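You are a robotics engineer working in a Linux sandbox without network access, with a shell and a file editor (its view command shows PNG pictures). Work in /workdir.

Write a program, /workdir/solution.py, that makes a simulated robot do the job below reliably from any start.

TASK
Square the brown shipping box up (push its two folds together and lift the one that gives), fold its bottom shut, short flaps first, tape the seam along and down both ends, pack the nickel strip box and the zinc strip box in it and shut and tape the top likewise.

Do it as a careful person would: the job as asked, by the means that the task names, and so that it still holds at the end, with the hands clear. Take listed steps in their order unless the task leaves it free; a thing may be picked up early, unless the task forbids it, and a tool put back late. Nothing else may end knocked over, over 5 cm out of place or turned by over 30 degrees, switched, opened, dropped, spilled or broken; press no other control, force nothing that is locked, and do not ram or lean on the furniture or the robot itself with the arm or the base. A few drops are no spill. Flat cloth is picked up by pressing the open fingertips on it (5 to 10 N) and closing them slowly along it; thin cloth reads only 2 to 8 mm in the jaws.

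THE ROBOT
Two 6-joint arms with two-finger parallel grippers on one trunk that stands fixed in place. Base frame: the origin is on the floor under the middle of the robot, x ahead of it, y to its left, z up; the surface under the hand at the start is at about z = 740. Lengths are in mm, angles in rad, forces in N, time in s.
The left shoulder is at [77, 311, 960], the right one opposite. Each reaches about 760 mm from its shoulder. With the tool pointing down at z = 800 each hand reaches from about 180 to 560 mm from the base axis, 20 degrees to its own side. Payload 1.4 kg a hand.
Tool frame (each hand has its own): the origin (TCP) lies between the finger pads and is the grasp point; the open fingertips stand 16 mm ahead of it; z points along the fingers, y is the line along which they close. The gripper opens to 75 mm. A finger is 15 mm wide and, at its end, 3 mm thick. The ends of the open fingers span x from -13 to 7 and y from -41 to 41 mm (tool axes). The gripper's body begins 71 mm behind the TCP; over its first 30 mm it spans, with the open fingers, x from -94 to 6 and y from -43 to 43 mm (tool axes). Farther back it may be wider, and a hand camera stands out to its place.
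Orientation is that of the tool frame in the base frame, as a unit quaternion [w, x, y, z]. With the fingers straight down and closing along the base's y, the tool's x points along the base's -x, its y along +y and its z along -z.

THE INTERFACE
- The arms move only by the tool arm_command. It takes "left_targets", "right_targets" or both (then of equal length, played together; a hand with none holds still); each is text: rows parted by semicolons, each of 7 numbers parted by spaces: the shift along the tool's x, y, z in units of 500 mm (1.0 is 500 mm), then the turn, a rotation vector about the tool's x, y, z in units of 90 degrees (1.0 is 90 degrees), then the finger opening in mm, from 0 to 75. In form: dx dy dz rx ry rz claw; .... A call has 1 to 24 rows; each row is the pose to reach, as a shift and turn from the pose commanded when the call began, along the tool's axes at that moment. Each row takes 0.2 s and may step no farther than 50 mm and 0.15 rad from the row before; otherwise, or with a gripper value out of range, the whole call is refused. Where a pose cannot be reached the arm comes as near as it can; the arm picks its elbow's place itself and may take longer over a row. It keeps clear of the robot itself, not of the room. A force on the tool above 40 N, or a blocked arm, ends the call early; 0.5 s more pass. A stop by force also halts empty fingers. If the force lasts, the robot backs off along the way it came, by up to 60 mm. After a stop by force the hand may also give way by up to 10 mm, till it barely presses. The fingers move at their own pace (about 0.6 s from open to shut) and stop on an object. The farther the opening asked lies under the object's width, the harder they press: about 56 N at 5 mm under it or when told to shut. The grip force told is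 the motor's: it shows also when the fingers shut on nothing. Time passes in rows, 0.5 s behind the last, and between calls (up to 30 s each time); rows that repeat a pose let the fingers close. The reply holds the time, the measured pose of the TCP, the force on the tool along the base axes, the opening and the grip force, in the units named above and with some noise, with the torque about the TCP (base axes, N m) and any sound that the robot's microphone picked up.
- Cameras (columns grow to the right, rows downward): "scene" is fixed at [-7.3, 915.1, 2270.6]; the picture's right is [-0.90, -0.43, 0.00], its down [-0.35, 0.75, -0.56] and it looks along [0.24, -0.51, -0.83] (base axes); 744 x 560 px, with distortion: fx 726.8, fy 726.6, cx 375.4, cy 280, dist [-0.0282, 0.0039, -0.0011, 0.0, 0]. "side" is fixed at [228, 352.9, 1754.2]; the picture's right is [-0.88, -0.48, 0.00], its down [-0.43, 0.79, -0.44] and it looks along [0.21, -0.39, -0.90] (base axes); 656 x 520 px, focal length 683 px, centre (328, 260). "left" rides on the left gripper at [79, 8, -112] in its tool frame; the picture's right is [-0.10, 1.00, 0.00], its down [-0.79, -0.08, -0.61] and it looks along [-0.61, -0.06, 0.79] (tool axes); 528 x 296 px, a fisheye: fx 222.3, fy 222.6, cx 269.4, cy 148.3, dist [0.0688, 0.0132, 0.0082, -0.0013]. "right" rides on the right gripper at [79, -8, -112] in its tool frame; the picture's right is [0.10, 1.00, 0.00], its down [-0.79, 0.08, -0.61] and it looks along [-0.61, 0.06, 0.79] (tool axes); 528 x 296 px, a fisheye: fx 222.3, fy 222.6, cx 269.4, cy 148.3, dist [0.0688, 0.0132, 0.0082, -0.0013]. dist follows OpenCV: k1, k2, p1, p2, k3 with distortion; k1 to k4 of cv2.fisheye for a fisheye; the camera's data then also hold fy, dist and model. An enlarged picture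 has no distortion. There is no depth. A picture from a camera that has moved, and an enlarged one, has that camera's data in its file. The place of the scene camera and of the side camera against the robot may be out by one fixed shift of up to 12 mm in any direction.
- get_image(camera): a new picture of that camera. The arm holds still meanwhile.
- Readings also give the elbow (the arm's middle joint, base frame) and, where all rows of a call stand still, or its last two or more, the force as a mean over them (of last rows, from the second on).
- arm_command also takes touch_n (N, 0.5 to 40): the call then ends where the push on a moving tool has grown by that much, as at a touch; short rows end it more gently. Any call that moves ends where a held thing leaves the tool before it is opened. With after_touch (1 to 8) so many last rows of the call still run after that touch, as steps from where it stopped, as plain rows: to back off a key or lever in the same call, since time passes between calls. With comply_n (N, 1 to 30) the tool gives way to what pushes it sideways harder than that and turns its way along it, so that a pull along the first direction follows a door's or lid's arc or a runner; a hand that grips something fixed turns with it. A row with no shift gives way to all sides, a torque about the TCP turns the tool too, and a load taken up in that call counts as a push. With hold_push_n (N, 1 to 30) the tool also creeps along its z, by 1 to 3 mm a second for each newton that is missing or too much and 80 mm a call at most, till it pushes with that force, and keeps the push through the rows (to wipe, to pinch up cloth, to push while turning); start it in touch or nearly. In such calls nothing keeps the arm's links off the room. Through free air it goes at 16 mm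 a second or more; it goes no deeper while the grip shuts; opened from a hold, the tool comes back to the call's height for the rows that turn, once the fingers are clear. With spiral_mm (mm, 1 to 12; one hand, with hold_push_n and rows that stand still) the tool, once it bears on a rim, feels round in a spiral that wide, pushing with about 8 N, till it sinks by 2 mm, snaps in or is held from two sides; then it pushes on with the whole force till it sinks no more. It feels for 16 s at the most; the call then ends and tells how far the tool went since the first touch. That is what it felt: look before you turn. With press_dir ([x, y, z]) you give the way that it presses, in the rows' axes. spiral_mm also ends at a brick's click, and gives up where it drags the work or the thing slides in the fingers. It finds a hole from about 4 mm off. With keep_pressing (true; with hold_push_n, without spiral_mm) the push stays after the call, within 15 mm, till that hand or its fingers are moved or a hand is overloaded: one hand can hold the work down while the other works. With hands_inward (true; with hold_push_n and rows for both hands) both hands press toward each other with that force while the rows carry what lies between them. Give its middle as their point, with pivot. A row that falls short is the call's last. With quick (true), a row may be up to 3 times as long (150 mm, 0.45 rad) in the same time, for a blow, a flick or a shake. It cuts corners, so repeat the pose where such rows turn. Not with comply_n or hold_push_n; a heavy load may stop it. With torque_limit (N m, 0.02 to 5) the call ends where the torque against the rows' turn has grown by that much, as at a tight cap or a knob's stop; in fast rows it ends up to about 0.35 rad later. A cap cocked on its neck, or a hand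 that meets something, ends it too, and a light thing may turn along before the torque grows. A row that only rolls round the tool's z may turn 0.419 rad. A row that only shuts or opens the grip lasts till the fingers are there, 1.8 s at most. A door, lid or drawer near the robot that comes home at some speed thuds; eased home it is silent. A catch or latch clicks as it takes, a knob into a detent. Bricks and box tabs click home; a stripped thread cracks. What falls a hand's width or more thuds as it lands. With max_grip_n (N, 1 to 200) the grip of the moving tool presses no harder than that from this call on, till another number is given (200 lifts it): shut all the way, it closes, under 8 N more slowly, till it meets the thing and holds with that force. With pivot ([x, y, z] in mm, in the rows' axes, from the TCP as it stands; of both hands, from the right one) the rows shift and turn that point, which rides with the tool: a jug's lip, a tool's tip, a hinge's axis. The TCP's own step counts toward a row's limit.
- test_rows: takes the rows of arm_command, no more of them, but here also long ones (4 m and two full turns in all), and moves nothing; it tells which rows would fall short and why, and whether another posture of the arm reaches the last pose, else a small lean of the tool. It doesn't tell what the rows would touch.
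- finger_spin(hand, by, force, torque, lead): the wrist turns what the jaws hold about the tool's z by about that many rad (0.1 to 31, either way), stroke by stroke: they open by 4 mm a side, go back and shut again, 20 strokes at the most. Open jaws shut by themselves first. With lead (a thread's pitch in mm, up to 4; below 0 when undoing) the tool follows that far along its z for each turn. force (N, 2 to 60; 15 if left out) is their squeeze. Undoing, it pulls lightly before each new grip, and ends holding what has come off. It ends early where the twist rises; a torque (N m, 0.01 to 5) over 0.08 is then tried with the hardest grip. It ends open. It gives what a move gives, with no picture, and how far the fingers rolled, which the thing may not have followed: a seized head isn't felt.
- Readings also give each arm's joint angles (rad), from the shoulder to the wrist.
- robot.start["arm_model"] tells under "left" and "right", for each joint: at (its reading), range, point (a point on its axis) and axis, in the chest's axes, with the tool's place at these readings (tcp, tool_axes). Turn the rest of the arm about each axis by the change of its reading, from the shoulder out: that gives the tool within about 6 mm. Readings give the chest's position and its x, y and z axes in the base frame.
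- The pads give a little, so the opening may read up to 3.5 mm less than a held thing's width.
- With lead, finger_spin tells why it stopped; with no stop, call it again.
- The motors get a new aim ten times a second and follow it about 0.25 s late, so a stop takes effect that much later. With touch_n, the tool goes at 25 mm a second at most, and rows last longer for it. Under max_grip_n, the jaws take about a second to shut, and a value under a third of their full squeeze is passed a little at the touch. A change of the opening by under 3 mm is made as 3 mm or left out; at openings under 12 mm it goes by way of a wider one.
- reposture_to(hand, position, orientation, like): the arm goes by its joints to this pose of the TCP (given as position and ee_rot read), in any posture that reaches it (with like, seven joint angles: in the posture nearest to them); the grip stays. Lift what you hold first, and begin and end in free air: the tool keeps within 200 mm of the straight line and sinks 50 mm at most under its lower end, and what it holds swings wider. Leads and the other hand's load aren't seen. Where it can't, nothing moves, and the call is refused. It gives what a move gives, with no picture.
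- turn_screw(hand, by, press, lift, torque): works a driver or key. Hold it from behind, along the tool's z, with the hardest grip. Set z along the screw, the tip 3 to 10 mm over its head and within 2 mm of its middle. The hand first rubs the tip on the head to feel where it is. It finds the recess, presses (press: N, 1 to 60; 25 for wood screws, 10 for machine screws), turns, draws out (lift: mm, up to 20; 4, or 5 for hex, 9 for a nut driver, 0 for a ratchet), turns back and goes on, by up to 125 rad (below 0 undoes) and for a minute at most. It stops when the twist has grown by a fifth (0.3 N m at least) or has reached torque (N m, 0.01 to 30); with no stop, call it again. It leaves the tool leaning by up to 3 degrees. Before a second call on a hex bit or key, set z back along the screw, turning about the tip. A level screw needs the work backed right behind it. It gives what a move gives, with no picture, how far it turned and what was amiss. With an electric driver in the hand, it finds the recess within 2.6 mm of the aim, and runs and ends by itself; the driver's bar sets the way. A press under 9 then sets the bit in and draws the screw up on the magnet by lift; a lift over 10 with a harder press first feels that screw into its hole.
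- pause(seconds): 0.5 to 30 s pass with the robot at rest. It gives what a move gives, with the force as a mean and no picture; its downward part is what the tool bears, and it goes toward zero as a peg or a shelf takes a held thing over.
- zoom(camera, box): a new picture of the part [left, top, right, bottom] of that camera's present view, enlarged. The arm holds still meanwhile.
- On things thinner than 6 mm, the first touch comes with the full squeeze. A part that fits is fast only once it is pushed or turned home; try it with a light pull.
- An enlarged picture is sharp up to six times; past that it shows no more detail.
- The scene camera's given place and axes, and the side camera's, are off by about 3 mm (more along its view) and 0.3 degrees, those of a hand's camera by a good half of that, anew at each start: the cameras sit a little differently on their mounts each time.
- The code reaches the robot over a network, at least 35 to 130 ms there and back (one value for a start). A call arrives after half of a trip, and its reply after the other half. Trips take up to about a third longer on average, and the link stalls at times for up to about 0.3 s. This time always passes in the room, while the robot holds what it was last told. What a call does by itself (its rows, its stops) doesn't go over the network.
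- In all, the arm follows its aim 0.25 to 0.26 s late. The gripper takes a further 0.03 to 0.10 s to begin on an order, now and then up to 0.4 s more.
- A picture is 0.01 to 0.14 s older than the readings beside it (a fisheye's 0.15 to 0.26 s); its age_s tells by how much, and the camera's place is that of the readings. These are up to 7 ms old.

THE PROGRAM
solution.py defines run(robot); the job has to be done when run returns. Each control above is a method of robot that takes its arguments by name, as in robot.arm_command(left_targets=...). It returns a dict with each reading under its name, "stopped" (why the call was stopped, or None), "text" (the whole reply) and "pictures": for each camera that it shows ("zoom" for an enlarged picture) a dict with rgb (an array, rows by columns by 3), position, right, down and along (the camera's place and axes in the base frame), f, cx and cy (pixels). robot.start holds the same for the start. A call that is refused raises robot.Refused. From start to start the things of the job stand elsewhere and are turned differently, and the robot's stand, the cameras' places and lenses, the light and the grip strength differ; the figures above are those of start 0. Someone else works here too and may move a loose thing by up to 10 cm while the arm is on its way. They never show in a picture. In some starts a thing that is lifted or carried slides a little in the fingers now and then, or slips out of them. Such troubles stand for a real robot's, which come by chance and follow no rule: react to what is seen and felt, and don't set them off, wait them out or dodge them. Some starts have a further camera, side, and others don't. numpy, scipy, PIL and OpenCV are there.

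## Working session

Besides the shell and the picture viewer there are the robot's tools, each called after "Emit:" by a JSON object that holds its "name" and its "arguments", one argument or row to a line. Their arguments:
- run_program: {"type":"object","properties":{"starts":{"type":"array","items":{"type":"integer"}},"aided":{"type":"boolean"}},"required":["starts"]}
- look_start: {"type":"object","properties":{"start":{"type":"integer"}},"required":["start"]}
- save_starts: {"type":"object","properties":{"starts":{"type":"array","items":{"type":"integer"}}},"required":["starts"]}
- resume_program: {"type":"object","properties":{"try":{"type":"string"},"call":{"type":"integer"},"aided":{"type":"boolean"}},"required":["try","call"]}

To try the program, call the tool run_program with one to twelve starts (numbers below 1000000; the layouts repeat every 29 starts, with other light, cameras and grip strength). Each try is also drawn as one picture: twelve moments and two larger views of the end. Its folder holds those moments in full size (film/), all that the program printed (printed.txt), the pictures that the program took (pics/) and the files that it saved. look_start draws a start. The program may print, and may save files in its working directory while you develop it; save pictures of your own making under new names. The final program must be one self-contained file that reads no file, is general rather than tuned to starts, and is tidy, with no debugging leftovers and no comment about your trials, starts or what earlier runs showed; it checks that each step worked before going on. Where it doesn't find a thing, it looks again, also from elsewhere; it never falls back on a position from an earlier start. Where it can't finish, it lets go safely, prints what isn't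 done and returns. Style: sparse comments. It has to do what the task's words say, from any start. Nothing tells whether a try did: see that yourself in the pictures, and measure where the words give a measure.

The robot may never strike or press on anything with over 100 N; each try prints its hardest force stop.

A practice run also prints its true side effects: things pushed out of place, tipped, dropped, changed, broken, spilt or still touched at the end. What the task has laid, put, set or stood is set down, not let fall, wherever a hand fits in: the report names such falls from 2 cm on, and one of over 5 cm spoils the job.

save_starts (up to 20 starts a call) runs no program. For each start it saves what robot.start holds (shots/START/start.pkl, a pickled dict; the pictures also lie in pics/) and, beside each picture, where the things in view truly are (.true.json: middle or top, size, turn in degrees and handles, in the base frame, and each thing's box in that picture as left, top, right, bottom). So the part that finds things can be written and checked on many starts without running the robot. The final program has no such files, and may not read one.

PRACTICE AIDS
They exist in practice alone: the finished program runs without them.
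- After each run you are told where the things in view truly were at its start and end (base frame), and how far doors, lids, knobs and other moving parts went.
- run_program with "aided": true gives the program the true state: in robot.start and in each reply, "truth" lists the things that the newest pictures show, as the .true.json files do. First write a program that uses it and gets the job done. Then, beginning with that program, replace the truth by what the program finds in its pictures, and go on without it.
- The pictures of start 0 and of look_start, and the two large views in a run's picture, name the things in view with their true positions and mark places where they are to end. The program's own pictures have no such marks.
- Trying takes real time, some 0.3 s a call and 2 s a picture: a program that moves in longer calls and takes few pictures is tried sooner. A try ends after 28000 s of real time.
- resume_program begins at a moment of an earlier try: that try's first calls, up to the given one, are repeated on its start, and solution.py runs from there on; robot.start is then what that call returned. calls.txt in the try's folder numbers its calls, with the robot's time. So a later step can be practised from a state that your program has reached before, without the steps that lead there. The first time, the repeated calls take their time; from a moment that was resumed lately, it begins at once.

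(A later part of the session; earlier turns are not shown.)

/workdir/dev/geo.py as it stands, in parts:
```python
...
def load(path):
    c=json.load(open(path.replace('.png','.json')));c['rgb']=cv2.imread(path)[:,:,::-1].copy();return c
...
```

View /workdir/view/b.png

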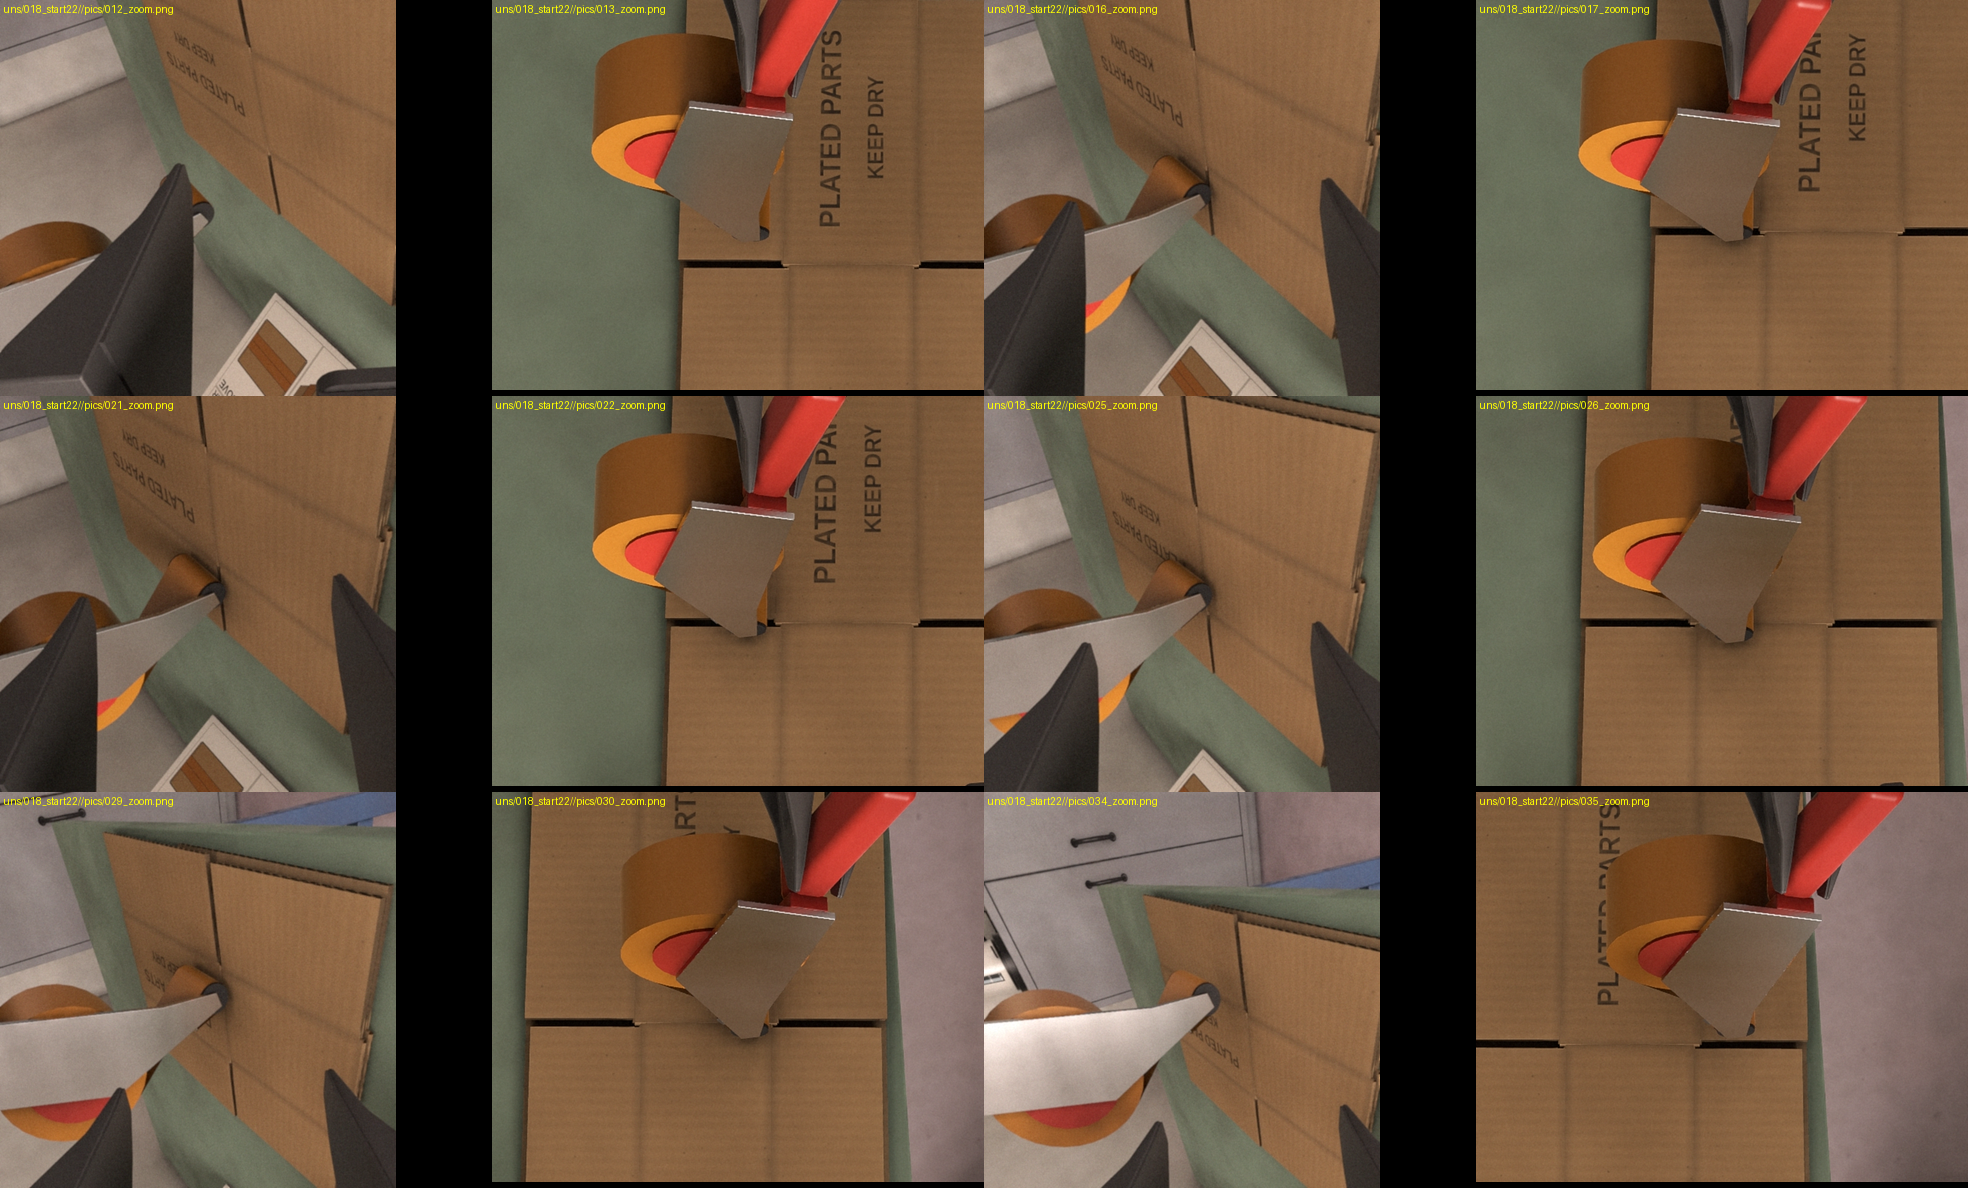

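```bash
cd /workdir; ls; ls dev tools 2>/dev/null; cat solution.py; cat dev/mot2.py
```

```text
ck_a.pkl
ck_g.pkl
ck_h.pkl
dev
pics
runs
shots
solution.py
start0
tools
view
dev:
__pycache__
geo.py
mot.py
mot2.py

tools:
fit2.py
fitarm.py
gunmeas.py
hand.py
kin1.py
mont.py
ov1.py
pr.sh
prn.sh
zs.sh
import sys;sys.path.insert(0,'/workdir/dev')
from mot2 import *
def run(robot):
    quiet();b=Bot2(robot);L,R=b.L,b.R
    b.pic('side');b.pic('scene');g=b.truth['red tape gun']
    G=Rz(g['yaw']);C=V(*g['centre'])+G@V(141.5,-50.5,0)
    Rt=Ry(-35)@DOWN;gp=V(-195,33.5,-8);at=Rt.T@-gp
    P=C+G@gp
    b.repost(R,P+V(-60,0,130),G@Rt)
    b.move(right=[W(P-G@Rt[:,2]*70,G@Rt,60),W(P)],step=15,hold=2)
    b.move(right=W(c=0),hold=4)
    R.mass=.45;R.com=Rt.T@(V(-110,55,0)-gp)
    b.move(right=W(P+160*Z),step=15,hold=2)
    w=T(V(470,-175,830),gunR(180,70)@Rt,at=at)
    jmove(b,R,w['p'],w['R'],D(V(0,20,90,50,35,90)))
    b.repost(L,V(330,20,860),aim(V(.1,-1,-.55),V(-1,0,0)))
    save(b,'g')
    def go(x,z,al=70,F=0,**k): return b.move(right=T(V(x,-175,z),gunR(180,al)@Rt,at=at,F=-F*Z),**k)
    def look():
        b.pic('left');c=tipof(R,at);b.zoomat('left',c+V(10,0,10),170);b.zoomat('side',c,250);print('   roller',c);b.show('gun','tape');b.angles()
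    look()
    go(470,764,step=10,F=0,hold=2);look()
    go(470,760,step=10,F=5,hold=2);look()
    go(420,760,step=10,F=5,hold=2);look()
    go(370,760,step=10,F=5,hold=2);look()
    go(340,790,step=10,F=0,hold=2);look()
    save(b,'h')
from mot import *
KP=V(80,80,80,10,10,10)
FRIC=D(V(.35,1.2,1.2,1.0,.9,.9))
class Arm:
    def __init__(s,name,r):
        s.name=name;s.chain=Chain(MODEL[name]);s.read(r);s.claw=75. if s.gap>70 else float(s.gap)
        if s.grip>5: s.claw=0.
        s.mass=0;s.com=V(0,0,0);s.sync()
    read=Hand.read
    def sync(s):
        s.cp,s.cR=s.p.copy(),s.R.copy();s.gp,s.gR=s.p.copy(),s.R.copy();s.qd=s.q.copy();s.lead=np.zeros(6);s.F=np.zeros(3);s.at=V(0,0,16)
    def command(s,p,R,F,at):
        q,e,a=s.chain.ik(p,R,s.qd)
        if e>2 or a>.02: print('   UNREACHABLE',s.name,ii(p),'%.0f %.2f'%(e,a),ii(np.degrees(q)))
        s.lead=np.clip(s.lead+(q-s.qd)/.004,-1,1);s.qd=q
        _,_,A,P=s.chain.fk(q,True)
        tau=np.cross(A,p+R@at-P)@F/1000+np.cross(A,p+R@s.com-P)@(Z*9.81*s.mass)/1000
        qc=q+s.lead*FRIC+tau/KP
        if (qc<s.chain.lo).any() or (qc>s.chain.hi).any(): print('   CLIPPED',s.name,ii(np.degrees(qc)))
        return s.chain.fk(np.clip(qc,s.chain.lo+.005,s.chain.hi-.005))
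    def __str__(s):
        return f"{s.name[0]} p{ii(s.p)} e{ii(s.p-s.gp)} eR{ii(np.degrees(rv(s.R@s.gR.T)))} f{ii(s.f)} gap{s.gap:.0f} q{ii(np.degrees(s.q))}"
def W(p=None,R=None,c=None,F=None,at=None): return dict(p=p,R=R,c=c,F=F,at=at)
def T(p,R,c=None,F=None,at=(0,0,16)): return W(V(*p)-R@V(*at),R,c,F,at)
class Bot2(Bot):
    def __init__(s,robot):
        s.robot=robot;s.r=robot.start;s.L=Arm('left',s.r);s.R=Arm('right',s.r);s.truth={};s.n=0;s.take(s.r);s.verbose=True;s.cams=dict(s.r.get('pictures',{}))
    def repost(s,h,p,R,q=None):
        k={} if q is None else {'like':[float(v) for v in np.insert(q,2,0)]}
        r=s.call('reposture_to',hand=h.name,position=[float(v) for v in p],orientation=[float(v) for v in R2q(R)],**k)
        h.sync();h.cp=V(*p);h.cR=R.copy();h.gp=V(*p);h.gR=R.copy();h.qd=h.chain.ik(h.gp,R,h.q)[0]
        print(s.n,'repost',r['stopped'] or '',h)
    def move(s,left=None,right=None,step=35,turn=0.1,hold=1,tag='',**k):
        paths={h:(w if isinstance(w,list) else [w]) for h,w in((s.L,left),(s.R,right)) if w is not None}
        m=max(len(w) for w in paths.values());rows={h:[] for h in paths}
        for i in range(m):
            nx={};n=1
            for h,w in paths.items():
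                t=w[min(i,len(w)-1)]
                g=lambda k,d:d if t[k] is None else np.array(t[k],float)
                nx[h]=(g('p',h.gp),g('R',h.gR),float(g('c',h.claw)),g('F',h.F),g('at',h.at))
                n=max(n,*np.ceil([np.linalg.norm(nx[h][0]-h.gp)/step-1e-6,np.linalg.norm(rv(nx[h][1]@h.gR.T))/turn-1e-6,np.linalg.norm(nx[h][3]-h.F)/2.5-1e-6]).astype(int))
            for h in paths:
                p,R,c,F,at=nx[h];w=rv(R@h.gR.T);a0=h.gp+h.gR@at;a1=p+R@at
                for j in range(1,n+1):
                    u=j/n;Ru=Rot.from_rotvec(w*u).as_matrix()@h.gR
                    rows[h].append(h.command(a0+(a1-a0)*u-Ru@at,Ru,h.F+(F-h.F)*u,at)+(c,))
                h.gp,h.gR,h.claw,h.F,h.at=nx[h]
        out={h:[] for h in rows};last={h:(h.cp,h.cR) for h in rows}
        for i in range(len(next(iter(rows.values())))):
            n=max(int(np.ceil(max(np.linalg.norm(rows[h][i][0]-last[h][0])/48,np.linalg.norm(rv(rows[h][i][1]@last[h][1].T))/.145,1e-6))) for h in rows)
            for h in rows:
                p,R,c=rows[h][i];p0,R0=last[h];w=rv(R@R0.T)
                out[h]+=[(p0+(p-p0)*j/n,Rot.from_rotvec(w*j/n).as_matrix()@R0,c) for j in range(1,n+1)];last[h]=(p,R)
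        rows={h:v+[v[-1]]*hold for h,v in out.items()}
        N=len(next(iter(rows.values())));per=int(np.ceil(N/np.ceil(N/24)))
        for i in range(0,N,per):
            a={}
            for h in rows:
                a[h.name+'_targets']='; '.join(' '.join('%.5f'%v for v in np.r_[h.cR.T@(p-h.cp)/500,rv(h.cR.T@R)/(np.pi/2),c]) for p,R,c in rows[h][i:i+per])
            r=s.call('arm_command',**a,**k)
            for h in rows: h.cp,h.cR,_=rows[h][i:i+per][-1]
            ex={a:b for a,b in r.items() if not a.startswith(('left','right','chest','stop')) or 'reach' in a}
            ex={a:b for a,b in ex.items() if a not in('text','truth','pictures','t')}
            if s.verbose and (i+per>=N or ex or r['stopped']): print(s.n,tag,*[str(h) for h in rows],(r['stopped'] or ''),str(ex)[:250] if ex else '')
            if r['stopped']:
                for h in rows: h.sync()
                return r
        return r
def ticket():
    i=0
    while True:
        try: os.mkdir('/tmp/ticket/%d'%i);return i
        except FileExistsError: i+=1
def save(b,name):
    d={k:v for k,v in b.__dict__.items() if k!='robot'};pickle.dump(d,open('/workdir/ck_%s.pkl'%name,'wb'));print('CHECKPOINT',name,b.n)
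def restore(robot,name):
    b=Bot2.__new__(Bot2);b.__dict__=pickle.load(open('/workdir/ck_%s.pkl'%name,'rb'));b.robot=robot;b.take(robot.start);return b
def tipof(h,at=(0,0,16)): return h.p+h.R@V(*at)
def gunR(psi,al):
    t=V(np.cos(D(psi)),np.sin(D(psi)),0);a=D(al)
    x=-(t*np.cos(a)+Z*np.sin(a));y=-t*np.sin(a)+Z*np.cos(a)
    return np.c_[x,y,np.cross(x,y)]
def jmove(b,h,p,R,q0,n=None,c=None):
    q,e,a=h.chain.ik(p,R,q0);q1=h.qd.copy()
    if e>1: print('   jmove unreachable',e,a)
    n=n or int(np.ceil(np.abs(q-q1).max()/.08))
    return b.move(**{h.name:[W(*h.chain.fk(q1+(q-q1)*k/n),c) for k in range(1,n+1)]},step=45,turn=.14,hold=2)
```

```bash
cd /workdir; cat dev/mot.py; cat dev/geo.py; cat runs/018_start22/calls.txt | cut -c1-150
```

```text
from geo import *
import time
np.set_printoptions(precision=2,suppress=True,linewidth=170)
X,Y,Z=np.eye(3)
DOWN=np.diag([-1.,1,-1])
D=np.radians
def V(*a): return np.array(a,float)
def Rz(d): return rot(Z,D(d))
def Rx(d): return rot(X,D(d))
def Ry(d): return rot(Y,D(d))
MODEL=pickle.load(open('/workdir/shots/0/start.pkl','rb'))['arm_model']
def ii(v): return '('+','.join('%.0f'%a for a in v)+')'
class Hand:
    def __init__(s,name,r):
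        s.name=name;s.chain=Chain(MODEL[name]);s.read(r);s.sync();s.claw=float(np.clip(round(s.gap),0,75))
        if r[name+'_grasp_force']>5: s.claw=0.
    def read(s,r):
        n=s.name;s.p=V(*r[n+'_position']);s.R=q2R(r[n+'_ee_rot']);s.q=V(*r[n+'_joint angles'])[[0,1,3,4,5,6]]
        s.f=V(*r.get(n+'_mean force',r[n+'_force']));s.tq=V(*r[n+'_torque']);s.gap=r[n+'_finger_gap'];s.grip=r[n+'_grasp_force']
    def sync(s): s.cp=s.p.copy();s.cR=s.R.copy()
    def __str__(s):
        return f"{s.name[0]} p{ii(s.p)} dp{ii(s.p-s.cp)} dR{ii(np.degrees(rv(s.R@s.cR.T)))} f{ii(s.f)} gap{s.gap:.0f} q{ii(np.degrees(s.q))}"
class Bot:
    def __init__(s,robot):
        s.robot=robot;s.r=robot.start;s.L=Hand('left',s.r);s.R=Hand('right',s.r);s.truth={};s.n=0;s.take(s.r);s.cams=dict(s.r.get('pictures',{}));s.verbose=True
    def take(s,r):
        if 'left_position' in r: s.r=r;s.L.read(r);s.R.read(r)
        for t in r.get('truth',[]): s.truth[t['name'].replace('brown shipping ','')]=t
        return r
    def call(s,name,**k):
        s.n+=1;return s.take(getattr(s.robot,name)(**k))
    def pic(s,cam):
        s.cams[cam]=s.call('get_image',camera=cam)['pictures'][cam];return s.cams[cam]
    def zoom(s,cam,box): return s.call('zoom',camera=cam,box=[float(b) for b in box])['pictures']['zoom']
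    def zoomat(s,cam,P,size):
        c=s.cams[cam];u=project(c,P)[0];h=size/2*c['f']/np.linalg.norm(P-c['position'])
        H,W=c['rgb'].shape[:2];h=min(h,H/2);w=min(h*W/H,W/2);u=np.clip(u,[w,h],[W-w,H-h])
        return s.zoom(cam,[max(0,u[0]-w),max(0,u[1]-h),min(W,u[0]+w),min(H,u[1]+h)])
    def repost(s,h,p,R,q=None):
        k={} if q is None else {'like':[float(v) for v in np.insert(q,2,0)]}
        r=s.call('reposture_to',hand=h.name,position=[float(v) for v in p],orientation=[float(v) for v in R2q(R)],**k)
        h.cp=V(*p);h.cR=R.copy()
        if s.verbose: print(s.n,'repost',r['stopped'],h)
    def move(s,left=None,right=None,step=40,turn=0.12,hold=0,tag='',**k):
        paths={h:(w if isinstance(w,list) else [w]) for h,w in((s.L,left),(s.R,right)) if w is not None}
        m=max(len(w) for w in paths.values());rows={h:[] for h in paths};cur={h:(h.cp,h.cR,h.claw) for h in paths}
        for i in range(m):
            nx={};n=1
            for h,w in paths.items():
                t=tuple(w[min(i,len(w)-1)])+(None,None);t=[cur[h][j] if t[j] is None else t[j] for j in range(3)];t[0]=V(*t[0]);nx[h]=t
                n=max(n,int(np.ceil(np.linalg.norm(t[0]-cur[h][0])/step-1e-6)),int(np.ceil(np.linalg.norm(rv(t[1]@cur[h][1].T))/turn-1e-6)))
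            for h in paths:
                a,b=cur[h],nx[h];w=rv(b[1]@a[1].T)
                for j in range(1,n+1): rows[h].append((a[0]+(b[0]-a[0])*j/n,Rot.from_rotvec(w*j/n).as_matrix()@a[1],b[2]))
            cur=nx
        for h in rows:
            q=h.q
            for p,R,c in rows[h]:
                q,e,a=h.chain.ik(p,R,q)
                if e>2 or a>.02: print('   UNREACHABLE',h.name,p,'%.0f %.2f'%(e,a),q);break
            rows[h]+=[rows[h][-1]]*hold
        N=len(next(iter(rows.values())));per=int(np.ceil(N/np.ceil(N/24)))
        for i in range(0,N,per):
            a={}
            for h in rows:
                a[h.name+'_targets']='; '.join(' '.join('%.5f'%v for v in np.r_[h.cR.T@(p-h.cp)/500,rv(h.cR.T@R)/(np.pi/2),c]) for p,R,c in rows[h][i:i+per])
            t0=time.time();r=s.call('arm_command',**a,**k)
            for h in rows: h.cp,h.cR,h.claw=rows[h][i:i+per][-1]
            if s.verbose:
                ex={a:b for a,b in r.items() if not a.startswith(('left','right','chest')) and a not in('text','truth','pictures','stopped','t')}
                print(s.n,tag,*[str(h) for h in rows],(r['stopped'] or '')[:80],str(ex)[:150] if ex else '')
            if r['stopped']:
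                for h in rows: h.sync()
                return r
        return r
    def show(s,*names):
        for k,t in s.truth.items():
            if not names or any(n in k for n in names): print('   T',k,{a:b for a,b in t.items() if a in('centre','yaw','tilt','now','handles','foot_top_z')})
    def angles(s):
        g=lambda n:s.truth.get('box '+n,{}).get('now',np.nan)
        t=s.truth['box']
        print('   A wall %.0f/%.0f'%(g('left wall'),g('right wall')),*[e[0].upper()+' '+' '.join('%s%.0f'%(k[0],g(k+' '+e+' flap')) for k in('left','right','front','back')) for e in('bottom','top')],t['centre'],t['yaw'],t['tilt'])
def tip(p,R,c=None): return (V(*p)-16*R[:,2],R,c)
def aim(z,xhint):
    z=unit(z);x=unit(np.asarray(xhint,float)-z*np.dot(xhint,z));return np.c_[x,np.cross(z,x),z]
import builtins,os
def quiet():
    f=open('log.txt','w',buffering=1);sys.stdout=f
import sys
import numpy as np, cv2, json, pickle
from scipy.spatial.transform import Rotation as Rot
def unit(v):
    v=np.asarray(v,float); return v/np.linalg.norm(v)
def rot(axis,a): return Rot.from_rotvec(unit(axis)*a).as_matrix()
def q2R(q): return Rot.from_quat([q[1],q[2],q[3],q[0]]).as_matrix()
def R2q(R):
    x,y,z,w=Rot.from_matrix(R).as_quat(); return [w,x,y,z]
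def rv(R): return Rot.from_matrix(R).as_rotvec()
def camR(c): return np.array([c['right'],c['down'],c['along']],float)
def project(c,P):
    P=np.atleast_2d(np.asarray(P,float))
    X=(P-np.asarray(c['position']))@camR(c).T
    f=c['f'];fy=c.get('fy',f)
    if c.get('model')=='fisheye':
        r=np.hypot(X[:,0],X[:,1])+1e-9; th=np.arctan2(r,X[:,2]);k=c['dist']
        d=th*(1+k[0]*th**2+k[1]*th**4+k[2]*th**6+k[3]*th**8)
        x=X[:,0]/r*d;y=X[:,1]/r*d
    else:
        x=X[:,0]/X[:,2];y=X[:,1]/X[:,2]
        if c.get('dist') is not None:
            k1,k2,p1,p2,k3=c['dist'];r2=x*x+y*y;s=1+k1*r2+k2*r2**2+k3*r2**3
            x,y=x*s+2*p1*x*y+p2*(r2+2*x*x),y*s+p1*(r2+2*y*y)+2*p2*x*y
    return np.c_[x*f+c['cx'],y*fy+c['cy']]
def rays(c,uv):
    uv=np.atleast_2d(np.asarray(uv,float));f=c['f'];fy=c.get('fy',f)
    x=(uv[:,0]-c['cx'])/f;y=(uv[:,1]-c['cy'])/fy
    if c.get('model')=='fisheye':
        d=np.hypot(x,y)+1e-9;k=c['dist'];th=d.copy()
        for _ in range(12):
            th-=(th*(1+k[0]*th**2+k[1]*th**4+k[2]*th**6+k[3]*th**8)-d)/(1+3*k[0]*th**2+5*k[1]*th**4+7*k[2]*th**6+9*k[3]*th**8)
        D=np.c_[x/d*np.sin(th),y/d*np.sin(th),np.cos(th)]
    else:
        if c.get('dist') is not None:
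            u=cv2.undistortPoints(np.c_[x,y].reshape(-1,1,2),np.eye(3),np.array(c['dist'],float)).reshape(-1,2);x,y=u.T
        D=np.c_[x,y,np.ones_like(x)];D/=np.linalg.norm(D,axis=1,keepdims=True)
    return D@camR(c)
def onz(c,uv,z):
    D=rays(c,uv);p=np.asarray(c['position'],float)
    return p+D*((z-p[2])/D[:,2])[:,None]
def load(path):
    c=json.load(open(path.replace('.png','.json')));c['rgb']=cv2.imread(path)[:,:,::-1].copy();return c
def topview(c,z,x0=50,x1=950,y0=-750,y1=450,s=1.0):
    xs=np.arange(x1,x0,-s);ys=np.arange(y1,y0,-s)
    X,Y=np.meshgrid(xs,ys,indexing='ij')
    uv=project(c,np.c_[X.ravel(),Y.ravel(),np.full(X.size,z)]).astype(np.float32)
    return cv2.remap(c['rgb'],uv[:,0].reshape(X.shape),uv[:,1].reshape(X.shape),cv2.INTER_LINEAR)
class Chain:
    def __init__(s,m):
        k=[0,1,3,4,5,6]
        s.at=np.array(m['at'])[k];s.ax=np.array([unit(m['axis'][i]) for i in k]);s.pt=np.array(m['point'])[k]+[0,0,960]
        s.lo,s.hi=np.array(m['range'])[k].T
        s.p=np.array(m['tcp'])+[0,0,960];U,_,V=np.linalg.svd(np.array(m['tool_axes']).T);s.R=U@V
    def fk(s,q,full=False):
        R=np.eye(3);t=np.zeros(3);A=[];P=[]
        for i in range(6):
            A.append(R@s.ax[i]);P.append(R@s.pt[i]+t)
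            Ri=cv2.Rodrigues(s.ax[i]*(q[i]-s.at[i]))[0]
            t=R@(s.pt[i]-Ri@s.pt[i])+t;R=R@Ri
        p=R@s.p+t;R=R@s.R
        return (p,R,np.array(A),np.array(P)) if full else (p,R)
    def ik(s,p,R,q0,it=60):
        q=np.array(q0,float)
        for _ in range(it):
            pp,RR,A,P=s.fk(q,True)
            e=np.r_[(p-pp)/200,cv2.Rodrigues(R@RR.T)[0].ravel()]
            if np.abs(e).max()<1e-4:break
            J=np.r_[np.cross(A,pp-P).T/200,A.T]
            d=np.linalg.solve(J.T@J+1e-3*np.eye(6),J.T@e)
            q=np.clip(q+d*min(1,.4/np.abs(d).max()),s.lo,s.hi)
        return q,np.linalg.norm(e[:3])*200,np.linalg.norm(e[3:])
1 0.1 s get_image
2 0.1 s get_image
3 1.4 s reposture_to
4 4.6 s arm_command
5 6.4 s arm_command
6 9.8 s arm_command
7 14.9 s arm_command
8 16.3 s reposture_to
9 16.4 s get_image
10 16.4 s zoom
11 16.5 s zoom
12 18.9 s arm_command
13 18.9 s get_image
14 19.0 s zoom
15 19.1 s zoom
16 20.4 s arm_command
17 20.5 s get_image
18 20.6 s zoom
19 20.6 s zoom
20 22.6 s arm_command
21 22.6 s get_image
22 22.7 s zoom
23 22.8 s zoom
24 24.8 s arm_command
25 24.8 s get_image
26 24.9 s zoom
27 24.9 s zoom
28 26.9 s arm_command
29 27.0 s get_image
30 27.0 s zoom
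31 27.1 s zoom
```

```bash
cd /workdir; ls runs/018_start22 runs/018_start22/pics; cat tools/zs.sh tools/prn.sh tools/mont.py; python3 -c "
import json
d=json.load(open('shots/22/pics/000_scene.true.json'))
for t in d['things']: print(t)
"; cat runs/018_start22/log.txt | cut -c1-260
```

```text
runs/018_start22:
calls.txt
film
film.png
log.txt
pics
printed.txt
solution.py

runs/018_start22/pics:
000_left.json
000_left.png
000_right.json
000_right.png
000_scene.json
000_scene.png
000_side.json
000_side.png
001_side.json
001_side.png
002_scene.json
002_scene.png
011_left.json
011_left.png
012_zoom.json
012_zoom.png
013_zoom.json
013_zoom.png
015_left.json
015_left.png
016_zoom.json
016_zoom.png
017_zoom.json
017_zoom.png
020_left.json
020_left.png
021_zoom.json
021_zoom.png
022_zoom.json
022_zoom.png
024_left.json
024_left.png
025_zoom.json
025_zoom.png
026_zoom.json
026_zoom.png
028_left.json
028_left.png
029_zoom.json
029_zoom.png
030_zoom.json
030_zoom.png
033_left.json
033_left.png
034_zoom.json
034_zoom.png
035_zoom.json
035_zoom.png
#!/bin/bash
# montage of the last run's pictures: cols scale [pattern] [skip]
cd /workdir; d=${RUN:-$(ls -d runs/*/ | sort -V | tail -1)}; python3 tools/mont.py view/b.png ${1:-4} ${2:-0.62} $(ls $d/pics/*_${3:-zoom}.png | sort -V | tail -n +${4:-1} | head -${5:-24})
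#!/bin/bash
# logs of the last N runs: N [grep pattern] [width]
for d in $(ls -d /workdir/runs/*/ | sort -V | tail -$1); do echo "== $d"; f=$d/log.txt; [ -f $f ] || f=$d/printed.txt; grep -E "${2:-.}" $f | cut -c1-${3:-200}; done
import sys
from PIL import Image, ImageDraw
def mont(files,out,cols=3,crop=None,scale=1.0,labels=None):
    ims=[]
    for i,f in enumerate(files):
        im=Image.open(f).convert('RGB') if isinstance(f,str) else f
        if crop: im=im.crop(crop)
        if scale!=1: im=im.resize((int(im.width*scale),int(im.height*scale)),Image.LANCZOS)
        d=ImageDraw.Draw(im); d.text((3,3),labels[i] if labels else (f[-34:] if isinstance(f,str) else str(i)),fill=(255,255,0))
        ims.append(im)
    w=max(i.width for i in ims);h=max(i.height for i in ims)
    rows=(len(ims)+cols-1)//cols
    M=Image.new('RGB',(w*cols,h*rows))
    for k,im in enumerate(ims): M.paste(im,((k%cols)*w,(k//cols)*h))
    M.save(out)
if __name__=='__main__':
    out=sys.argv[1];cols=int(sys.argv[2]);sc=float(sys.argv[3])
    mont(sys.argv[4:],out,cols,None,sc)
{'name': 'brown shipping box', 'centre': [404.0, -117.0, 742.0], 'size': [200.0, 91.0, 4.0], 'yaw': -92.0, 'tilt': 0, 'foot_top_z': [740.0, 743.0]}
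{'name': 'nickel strip box', 'centre': [383.0, 121.0, 758.0], 'size': [100.0, 52.0, 36.0], 'yaw': -70.0, 'tilt': 0, 'foot_top_z': [740.0, 776.0]}
{'name': 'brown shipping box inside', 'top': [364.0, -115.0, 813.0], 'size': [188.0, 128.0], 'yaw': -92.0}
{'name': 'zinc strip box', 'centre': [523.0, 72.0, 758.0], 'size': [100.0, 52.0, 36.0], 'yaw': 117.0, 'tilt': 0, 'foot_top_z': [740.0, 776.0], 'box': [422, 195, 488, 258]}
{'name': 'brown shipping box front bottom flap', 'centre': [323.0, -114.0, 742.0], 'handles': [[297.0, -80.0, 742.0]], 'moves': 'turns', 'axis': [0.04, 1.0, 0.0], 'pivot': [358.0, -115.0, 742.0], 'now': 0.0, 'shut_open': [90.0, 0.0], 'box': [295, 278, 350, 347]}
{'name': 'brown shipping box back bottom flap', 'centre': [317.0, -254.0, 751.0], 'handles': [[289.0, -285.0, 751.0]], 'moves': 'turns', 'axis': [-0.04, -1.0, 0.0], 'pivot': [353.0, -255.0, 751.0], 'now': 0.0, 'shut_open': [90.0, 0.0], 'box': [282, 346, 350, 487]}
{'name': 'brown shipping box back wall', 'centre': [399.0, -257.0, 751.0], 'moves': 'turns', 'axis': [-1.0, 0.04, 0.0], 'pivot': [395.0, -357.0, 749.0], 'now': 178.0, 'shut_open': [90.0, 0.0], 'box': [348, 342, 438, 488]}
{'name': 'brown shipping box left bottom flap', 'centre': [328.0, -84.0, 748.0], 'handles': [[300.0, -105.0, 749.0]], 'moves': 'turns', 'axis': [-0.04, -1.0, 0.03], 'pivot': [363.0, -85.0, 748.0], 'now': 0.0, 'shut_open': [90.0, 0.0], 'box': [297, 275, 353, 345]}
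{'name': 'brown shipping box left wall', 'centre': [405.0, -87.0, 748.0], 'moves': 'turns', 'axis': [-1.0, 0.04, 0.0], 'pivot': [402.0, -157.0, 749.0], 'now': 2.0, 'shut_open': [90.0, 0.0], 'box': [352, 272, 419, 344]}
{'name': 'brown shipping box right bottom flap', 'centre': [320.0, -284.0, 744.0], 'handles': [[294.0, -261.0, 743.0]], 'moves': 'turns', 'axis': [0.04, 1.0, -0.03], 'pivot': [356.0, -285.0, 744.0], 'now': -0.0, 'shut_open': [90.0, 0.0], 'box': [286, 484, 348, 488]}
{'name': 'brown shipping box right wall', 'centre': [397.0, -287.0, 744.0], 'moves': 'turns', 'axis': [-1.0, 0.04, 0.0], 'pivot': [400.0, -217.0, 743.0], 'now': 2.0, 'shut_open': [90.0, 0.0], 'box': [352, 486, 434, 489]}
{'name': 'brown shipping box front top flap', 'centre': [485.0, -120.0, 742.0], 'handles': [[513.0, -121.0, 742.0]], 'moves': 'turns', 'axis': [-0.04, -1.0, 0.0], 'pivot': [450.0, -119.0, 742.0], 'now': 0.0, 'shut_open': [90.0, 0.0], 'box': [422, 274, 476, 344]}
{'name': 'brown shipping box back top flap', 'centre': [480.0, -260.0, 751.0], 'handles': [[507.0, -261.0, 751.0]], 'moves': 'turns', 'axis': [0.04, 1.0, 0.0], 'pivot': [444.0, -259.0, 751.0], 'now': 0.0, 'shut_open': [90.0, 0.0], 'box': [422, 343, 503, 482]}
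{'name': 'brown shipping box left top flap', 'centre': [483.0, -90.0, 748.0], 'handles': [[510.0, -91.0, 748.0]], 'moves': 'turns', 'axis': [0.04, 1.0, -0.03], 'pivot': [447.0, -89.0, 748.0], 'now': 0.0, 'shut_open': [90.0, 0.0], 'box': [411, 273, 474, 342]}
{'name': 'brown shipping box right top flap', 'centre': [475.0, -290.0, 744.0], 'handles': [[502.0, -291.0, 744.0]], 'moves': 'turns', 'axis': [-0.04, -1.0, 0.03], 'pivot': [439.0, -289.0, 744.0], 'now': -0.0, 'shut_open': [90.0, 0.0], 'box': [438, 481, 499, 484]}
{'name': 'red tape gun', 'centre': [557.0, -452.0, 769.0], 'size': [307.0, 125.0, 58.0], 'yaw': -7.0, 'tilt': 0, 'foot_top_z': [740.0, 798.0], 'handles': [[462.0, -457.0, 769.0]], 'box': [411, 480, 709, 569]}
3 repost  r p(432,-464,880) e(-10,-1,-12) eR(2,4,-3) f(4,-2,0) gap75 q(-26,17,112,22,81,-13)
4  r p(499,-462,762) e(-2,0,1) eR(0,0,-0) f(-4,1,2) gap60 q(-22,40,108,-2,82,-12)  
5  r p(501,-463,763) e(-0,-1,2) eR(-0,0,-0) f(-4,1,2) gap22 q(-22,40,108,-2,82,-12)  
6  r p(504,-463,917) e(2,-1,-4) eR(-0,-0,-0) f(-0,-0,-7) gap22 q(-22,24,94,28,82,-12)  
7  r p(437,-167,1020) e(2,-0,-5) eR(-0,0,-0) f(5,-2,-4) gap22 q(-5,17,102,48,34,82)  
8 repost  l p(328,25,853) e(-2,5,-7) eR(3,-0,-1) f(0,-0,1) gap75 q(24,24,133,-14,42,43)
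CHECKPOINT g 8
   roller [ 470.83 -175.3   825.35]
   T red tape gun {'centre': [472.0, -180.0, 973.0], 'yaw': 0.0, 'tilt': 90, 'foot_top_z': [808.0, 1139.0], 'handles': [[428.0, -179.0, 1058.0]]}
   A wall 2/2 B l0 r-0 f0 b0 T l0 r-0 f0 b0 [404.0, -117.0, 742.0] -92.0 0
12  r p(434,-166,961) e(-1,0,2) eR(0,-0,-0) f(0,-1,-2) gap22 q(-5,21,111,35,34,82)  
   roller [ 469.25 -174.48  766.04]
   T red tape gun {'centre': [470.0, -179.0, 915.0], 'yaw': 0.0, 'tilt': 91, 'foot_top_z': [750.0, 1081.0], 'handles': [[425.0, -179.0, 999.0]]}
   A wall 2/2 B l0 r-0 f0 b0 T l0 r-0 f0 b0 [404.0, -117.0, 742.0] -92.0 0
16  r p(434,-166,958) e(-1,1,4) eR(1,0,0) f(-0,-1,4) gap22 q(-5,21,111,34,33,82)  
   roller [ 469.12 -172.2   763.42]
   T red tape gun {'centre': [470.0, -178.0, 914.0], 'yaw': 2.0, 'tilt': 91, 'foot_top_z': [749.0, 1080.0], 'handles': [[426.0, -178.0, 998.0]]}
   A wall 2/2 B l0 r-0 f-0 b0 T l0 r-0 f0 b0 [404.0, -117.0, 742.0] -92.0 0
20  r p(385,-166,959) e(0,1,4) eR(1,-1,1) f(4,-1,2) gap22 q(-5,12,124,31,32,80)  
   roller [ 424.87 -170.28  764.83]
   T red tape gun {'centre': [422.0, -174.0, 915.0], 'yaw': 4.0, 'tilt': 92, 'foot_top_z': [748.0, 1081.0], 'handles': [[375.0, -176.0, 998.0]]}
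   A wall 2/2 B l0 r-0 f0 b0 T l0 r-0 f0 b0 [404.0, -117.0, 742.0] -92.0 0
24  r p(336,-166,958) e(2,1,3) eR(1,-2,1) f(4,-0,1) gap22 q(-6,3,135,30,32,78)  
   roller [ 379.26 -171.28  764.67]
   T red tape gun {'centre': [374.0, -175.0, 915.0], 'yaw': 4.0, 'tilt': 92, 'foot_top_z': [748.0, 1081.0], 'handles': [[326.0, -176.0, 997.0]]}
   A wall 2/2 B l0 r-0 f0 b0 T l0 r-0 f0 b0 [404.0, -117.0, 742.0] -92.0 0
28  r p(304,-167,984) e(-0,0,-0) eR(-0,-0,0) f(3,-1,-4) gap22 q(-7,-7,137,41,33,77)  
   roller [ 340.71 -175.16  789.72]
   T red tape gun {'centre': [340.0, -176.0, 939.0], 'yaw': 0.0, 'tilt': 90, 'foot_top_z': [773.0, 1104.0], 'handles': [[295.0, -176.0, 1023.0]]}
   A wall 2/2 B l0 r-0 f0 b0 T l0 r-0 f0 b0 [404.0, -117.0, 742.0] -92.0 0
CHECKPOINT h 31
```

View /workdir/start0/pics/000_side.png

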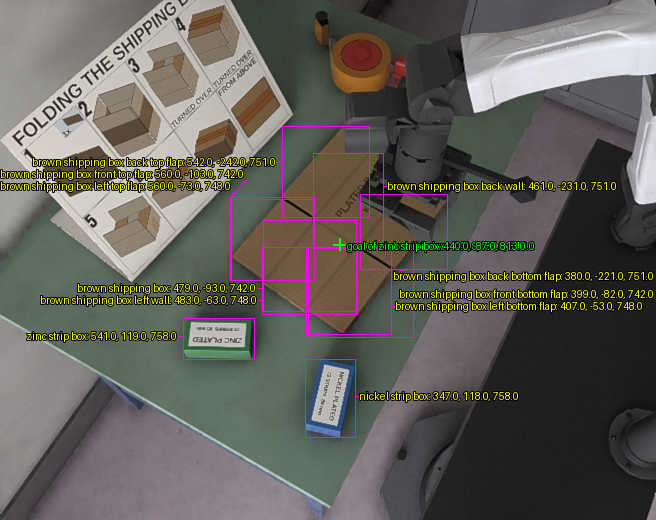

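```bash
cd /workdir; P=runs/018_start22/pics; python3 tools/mont.py view/b.png 2 1.3 $P/012_zoom.png $P/021_zoom.png $P/025_zoom.png $P/034_zoom.png; ls view | head -80
```

```text
a.png
b.png
```

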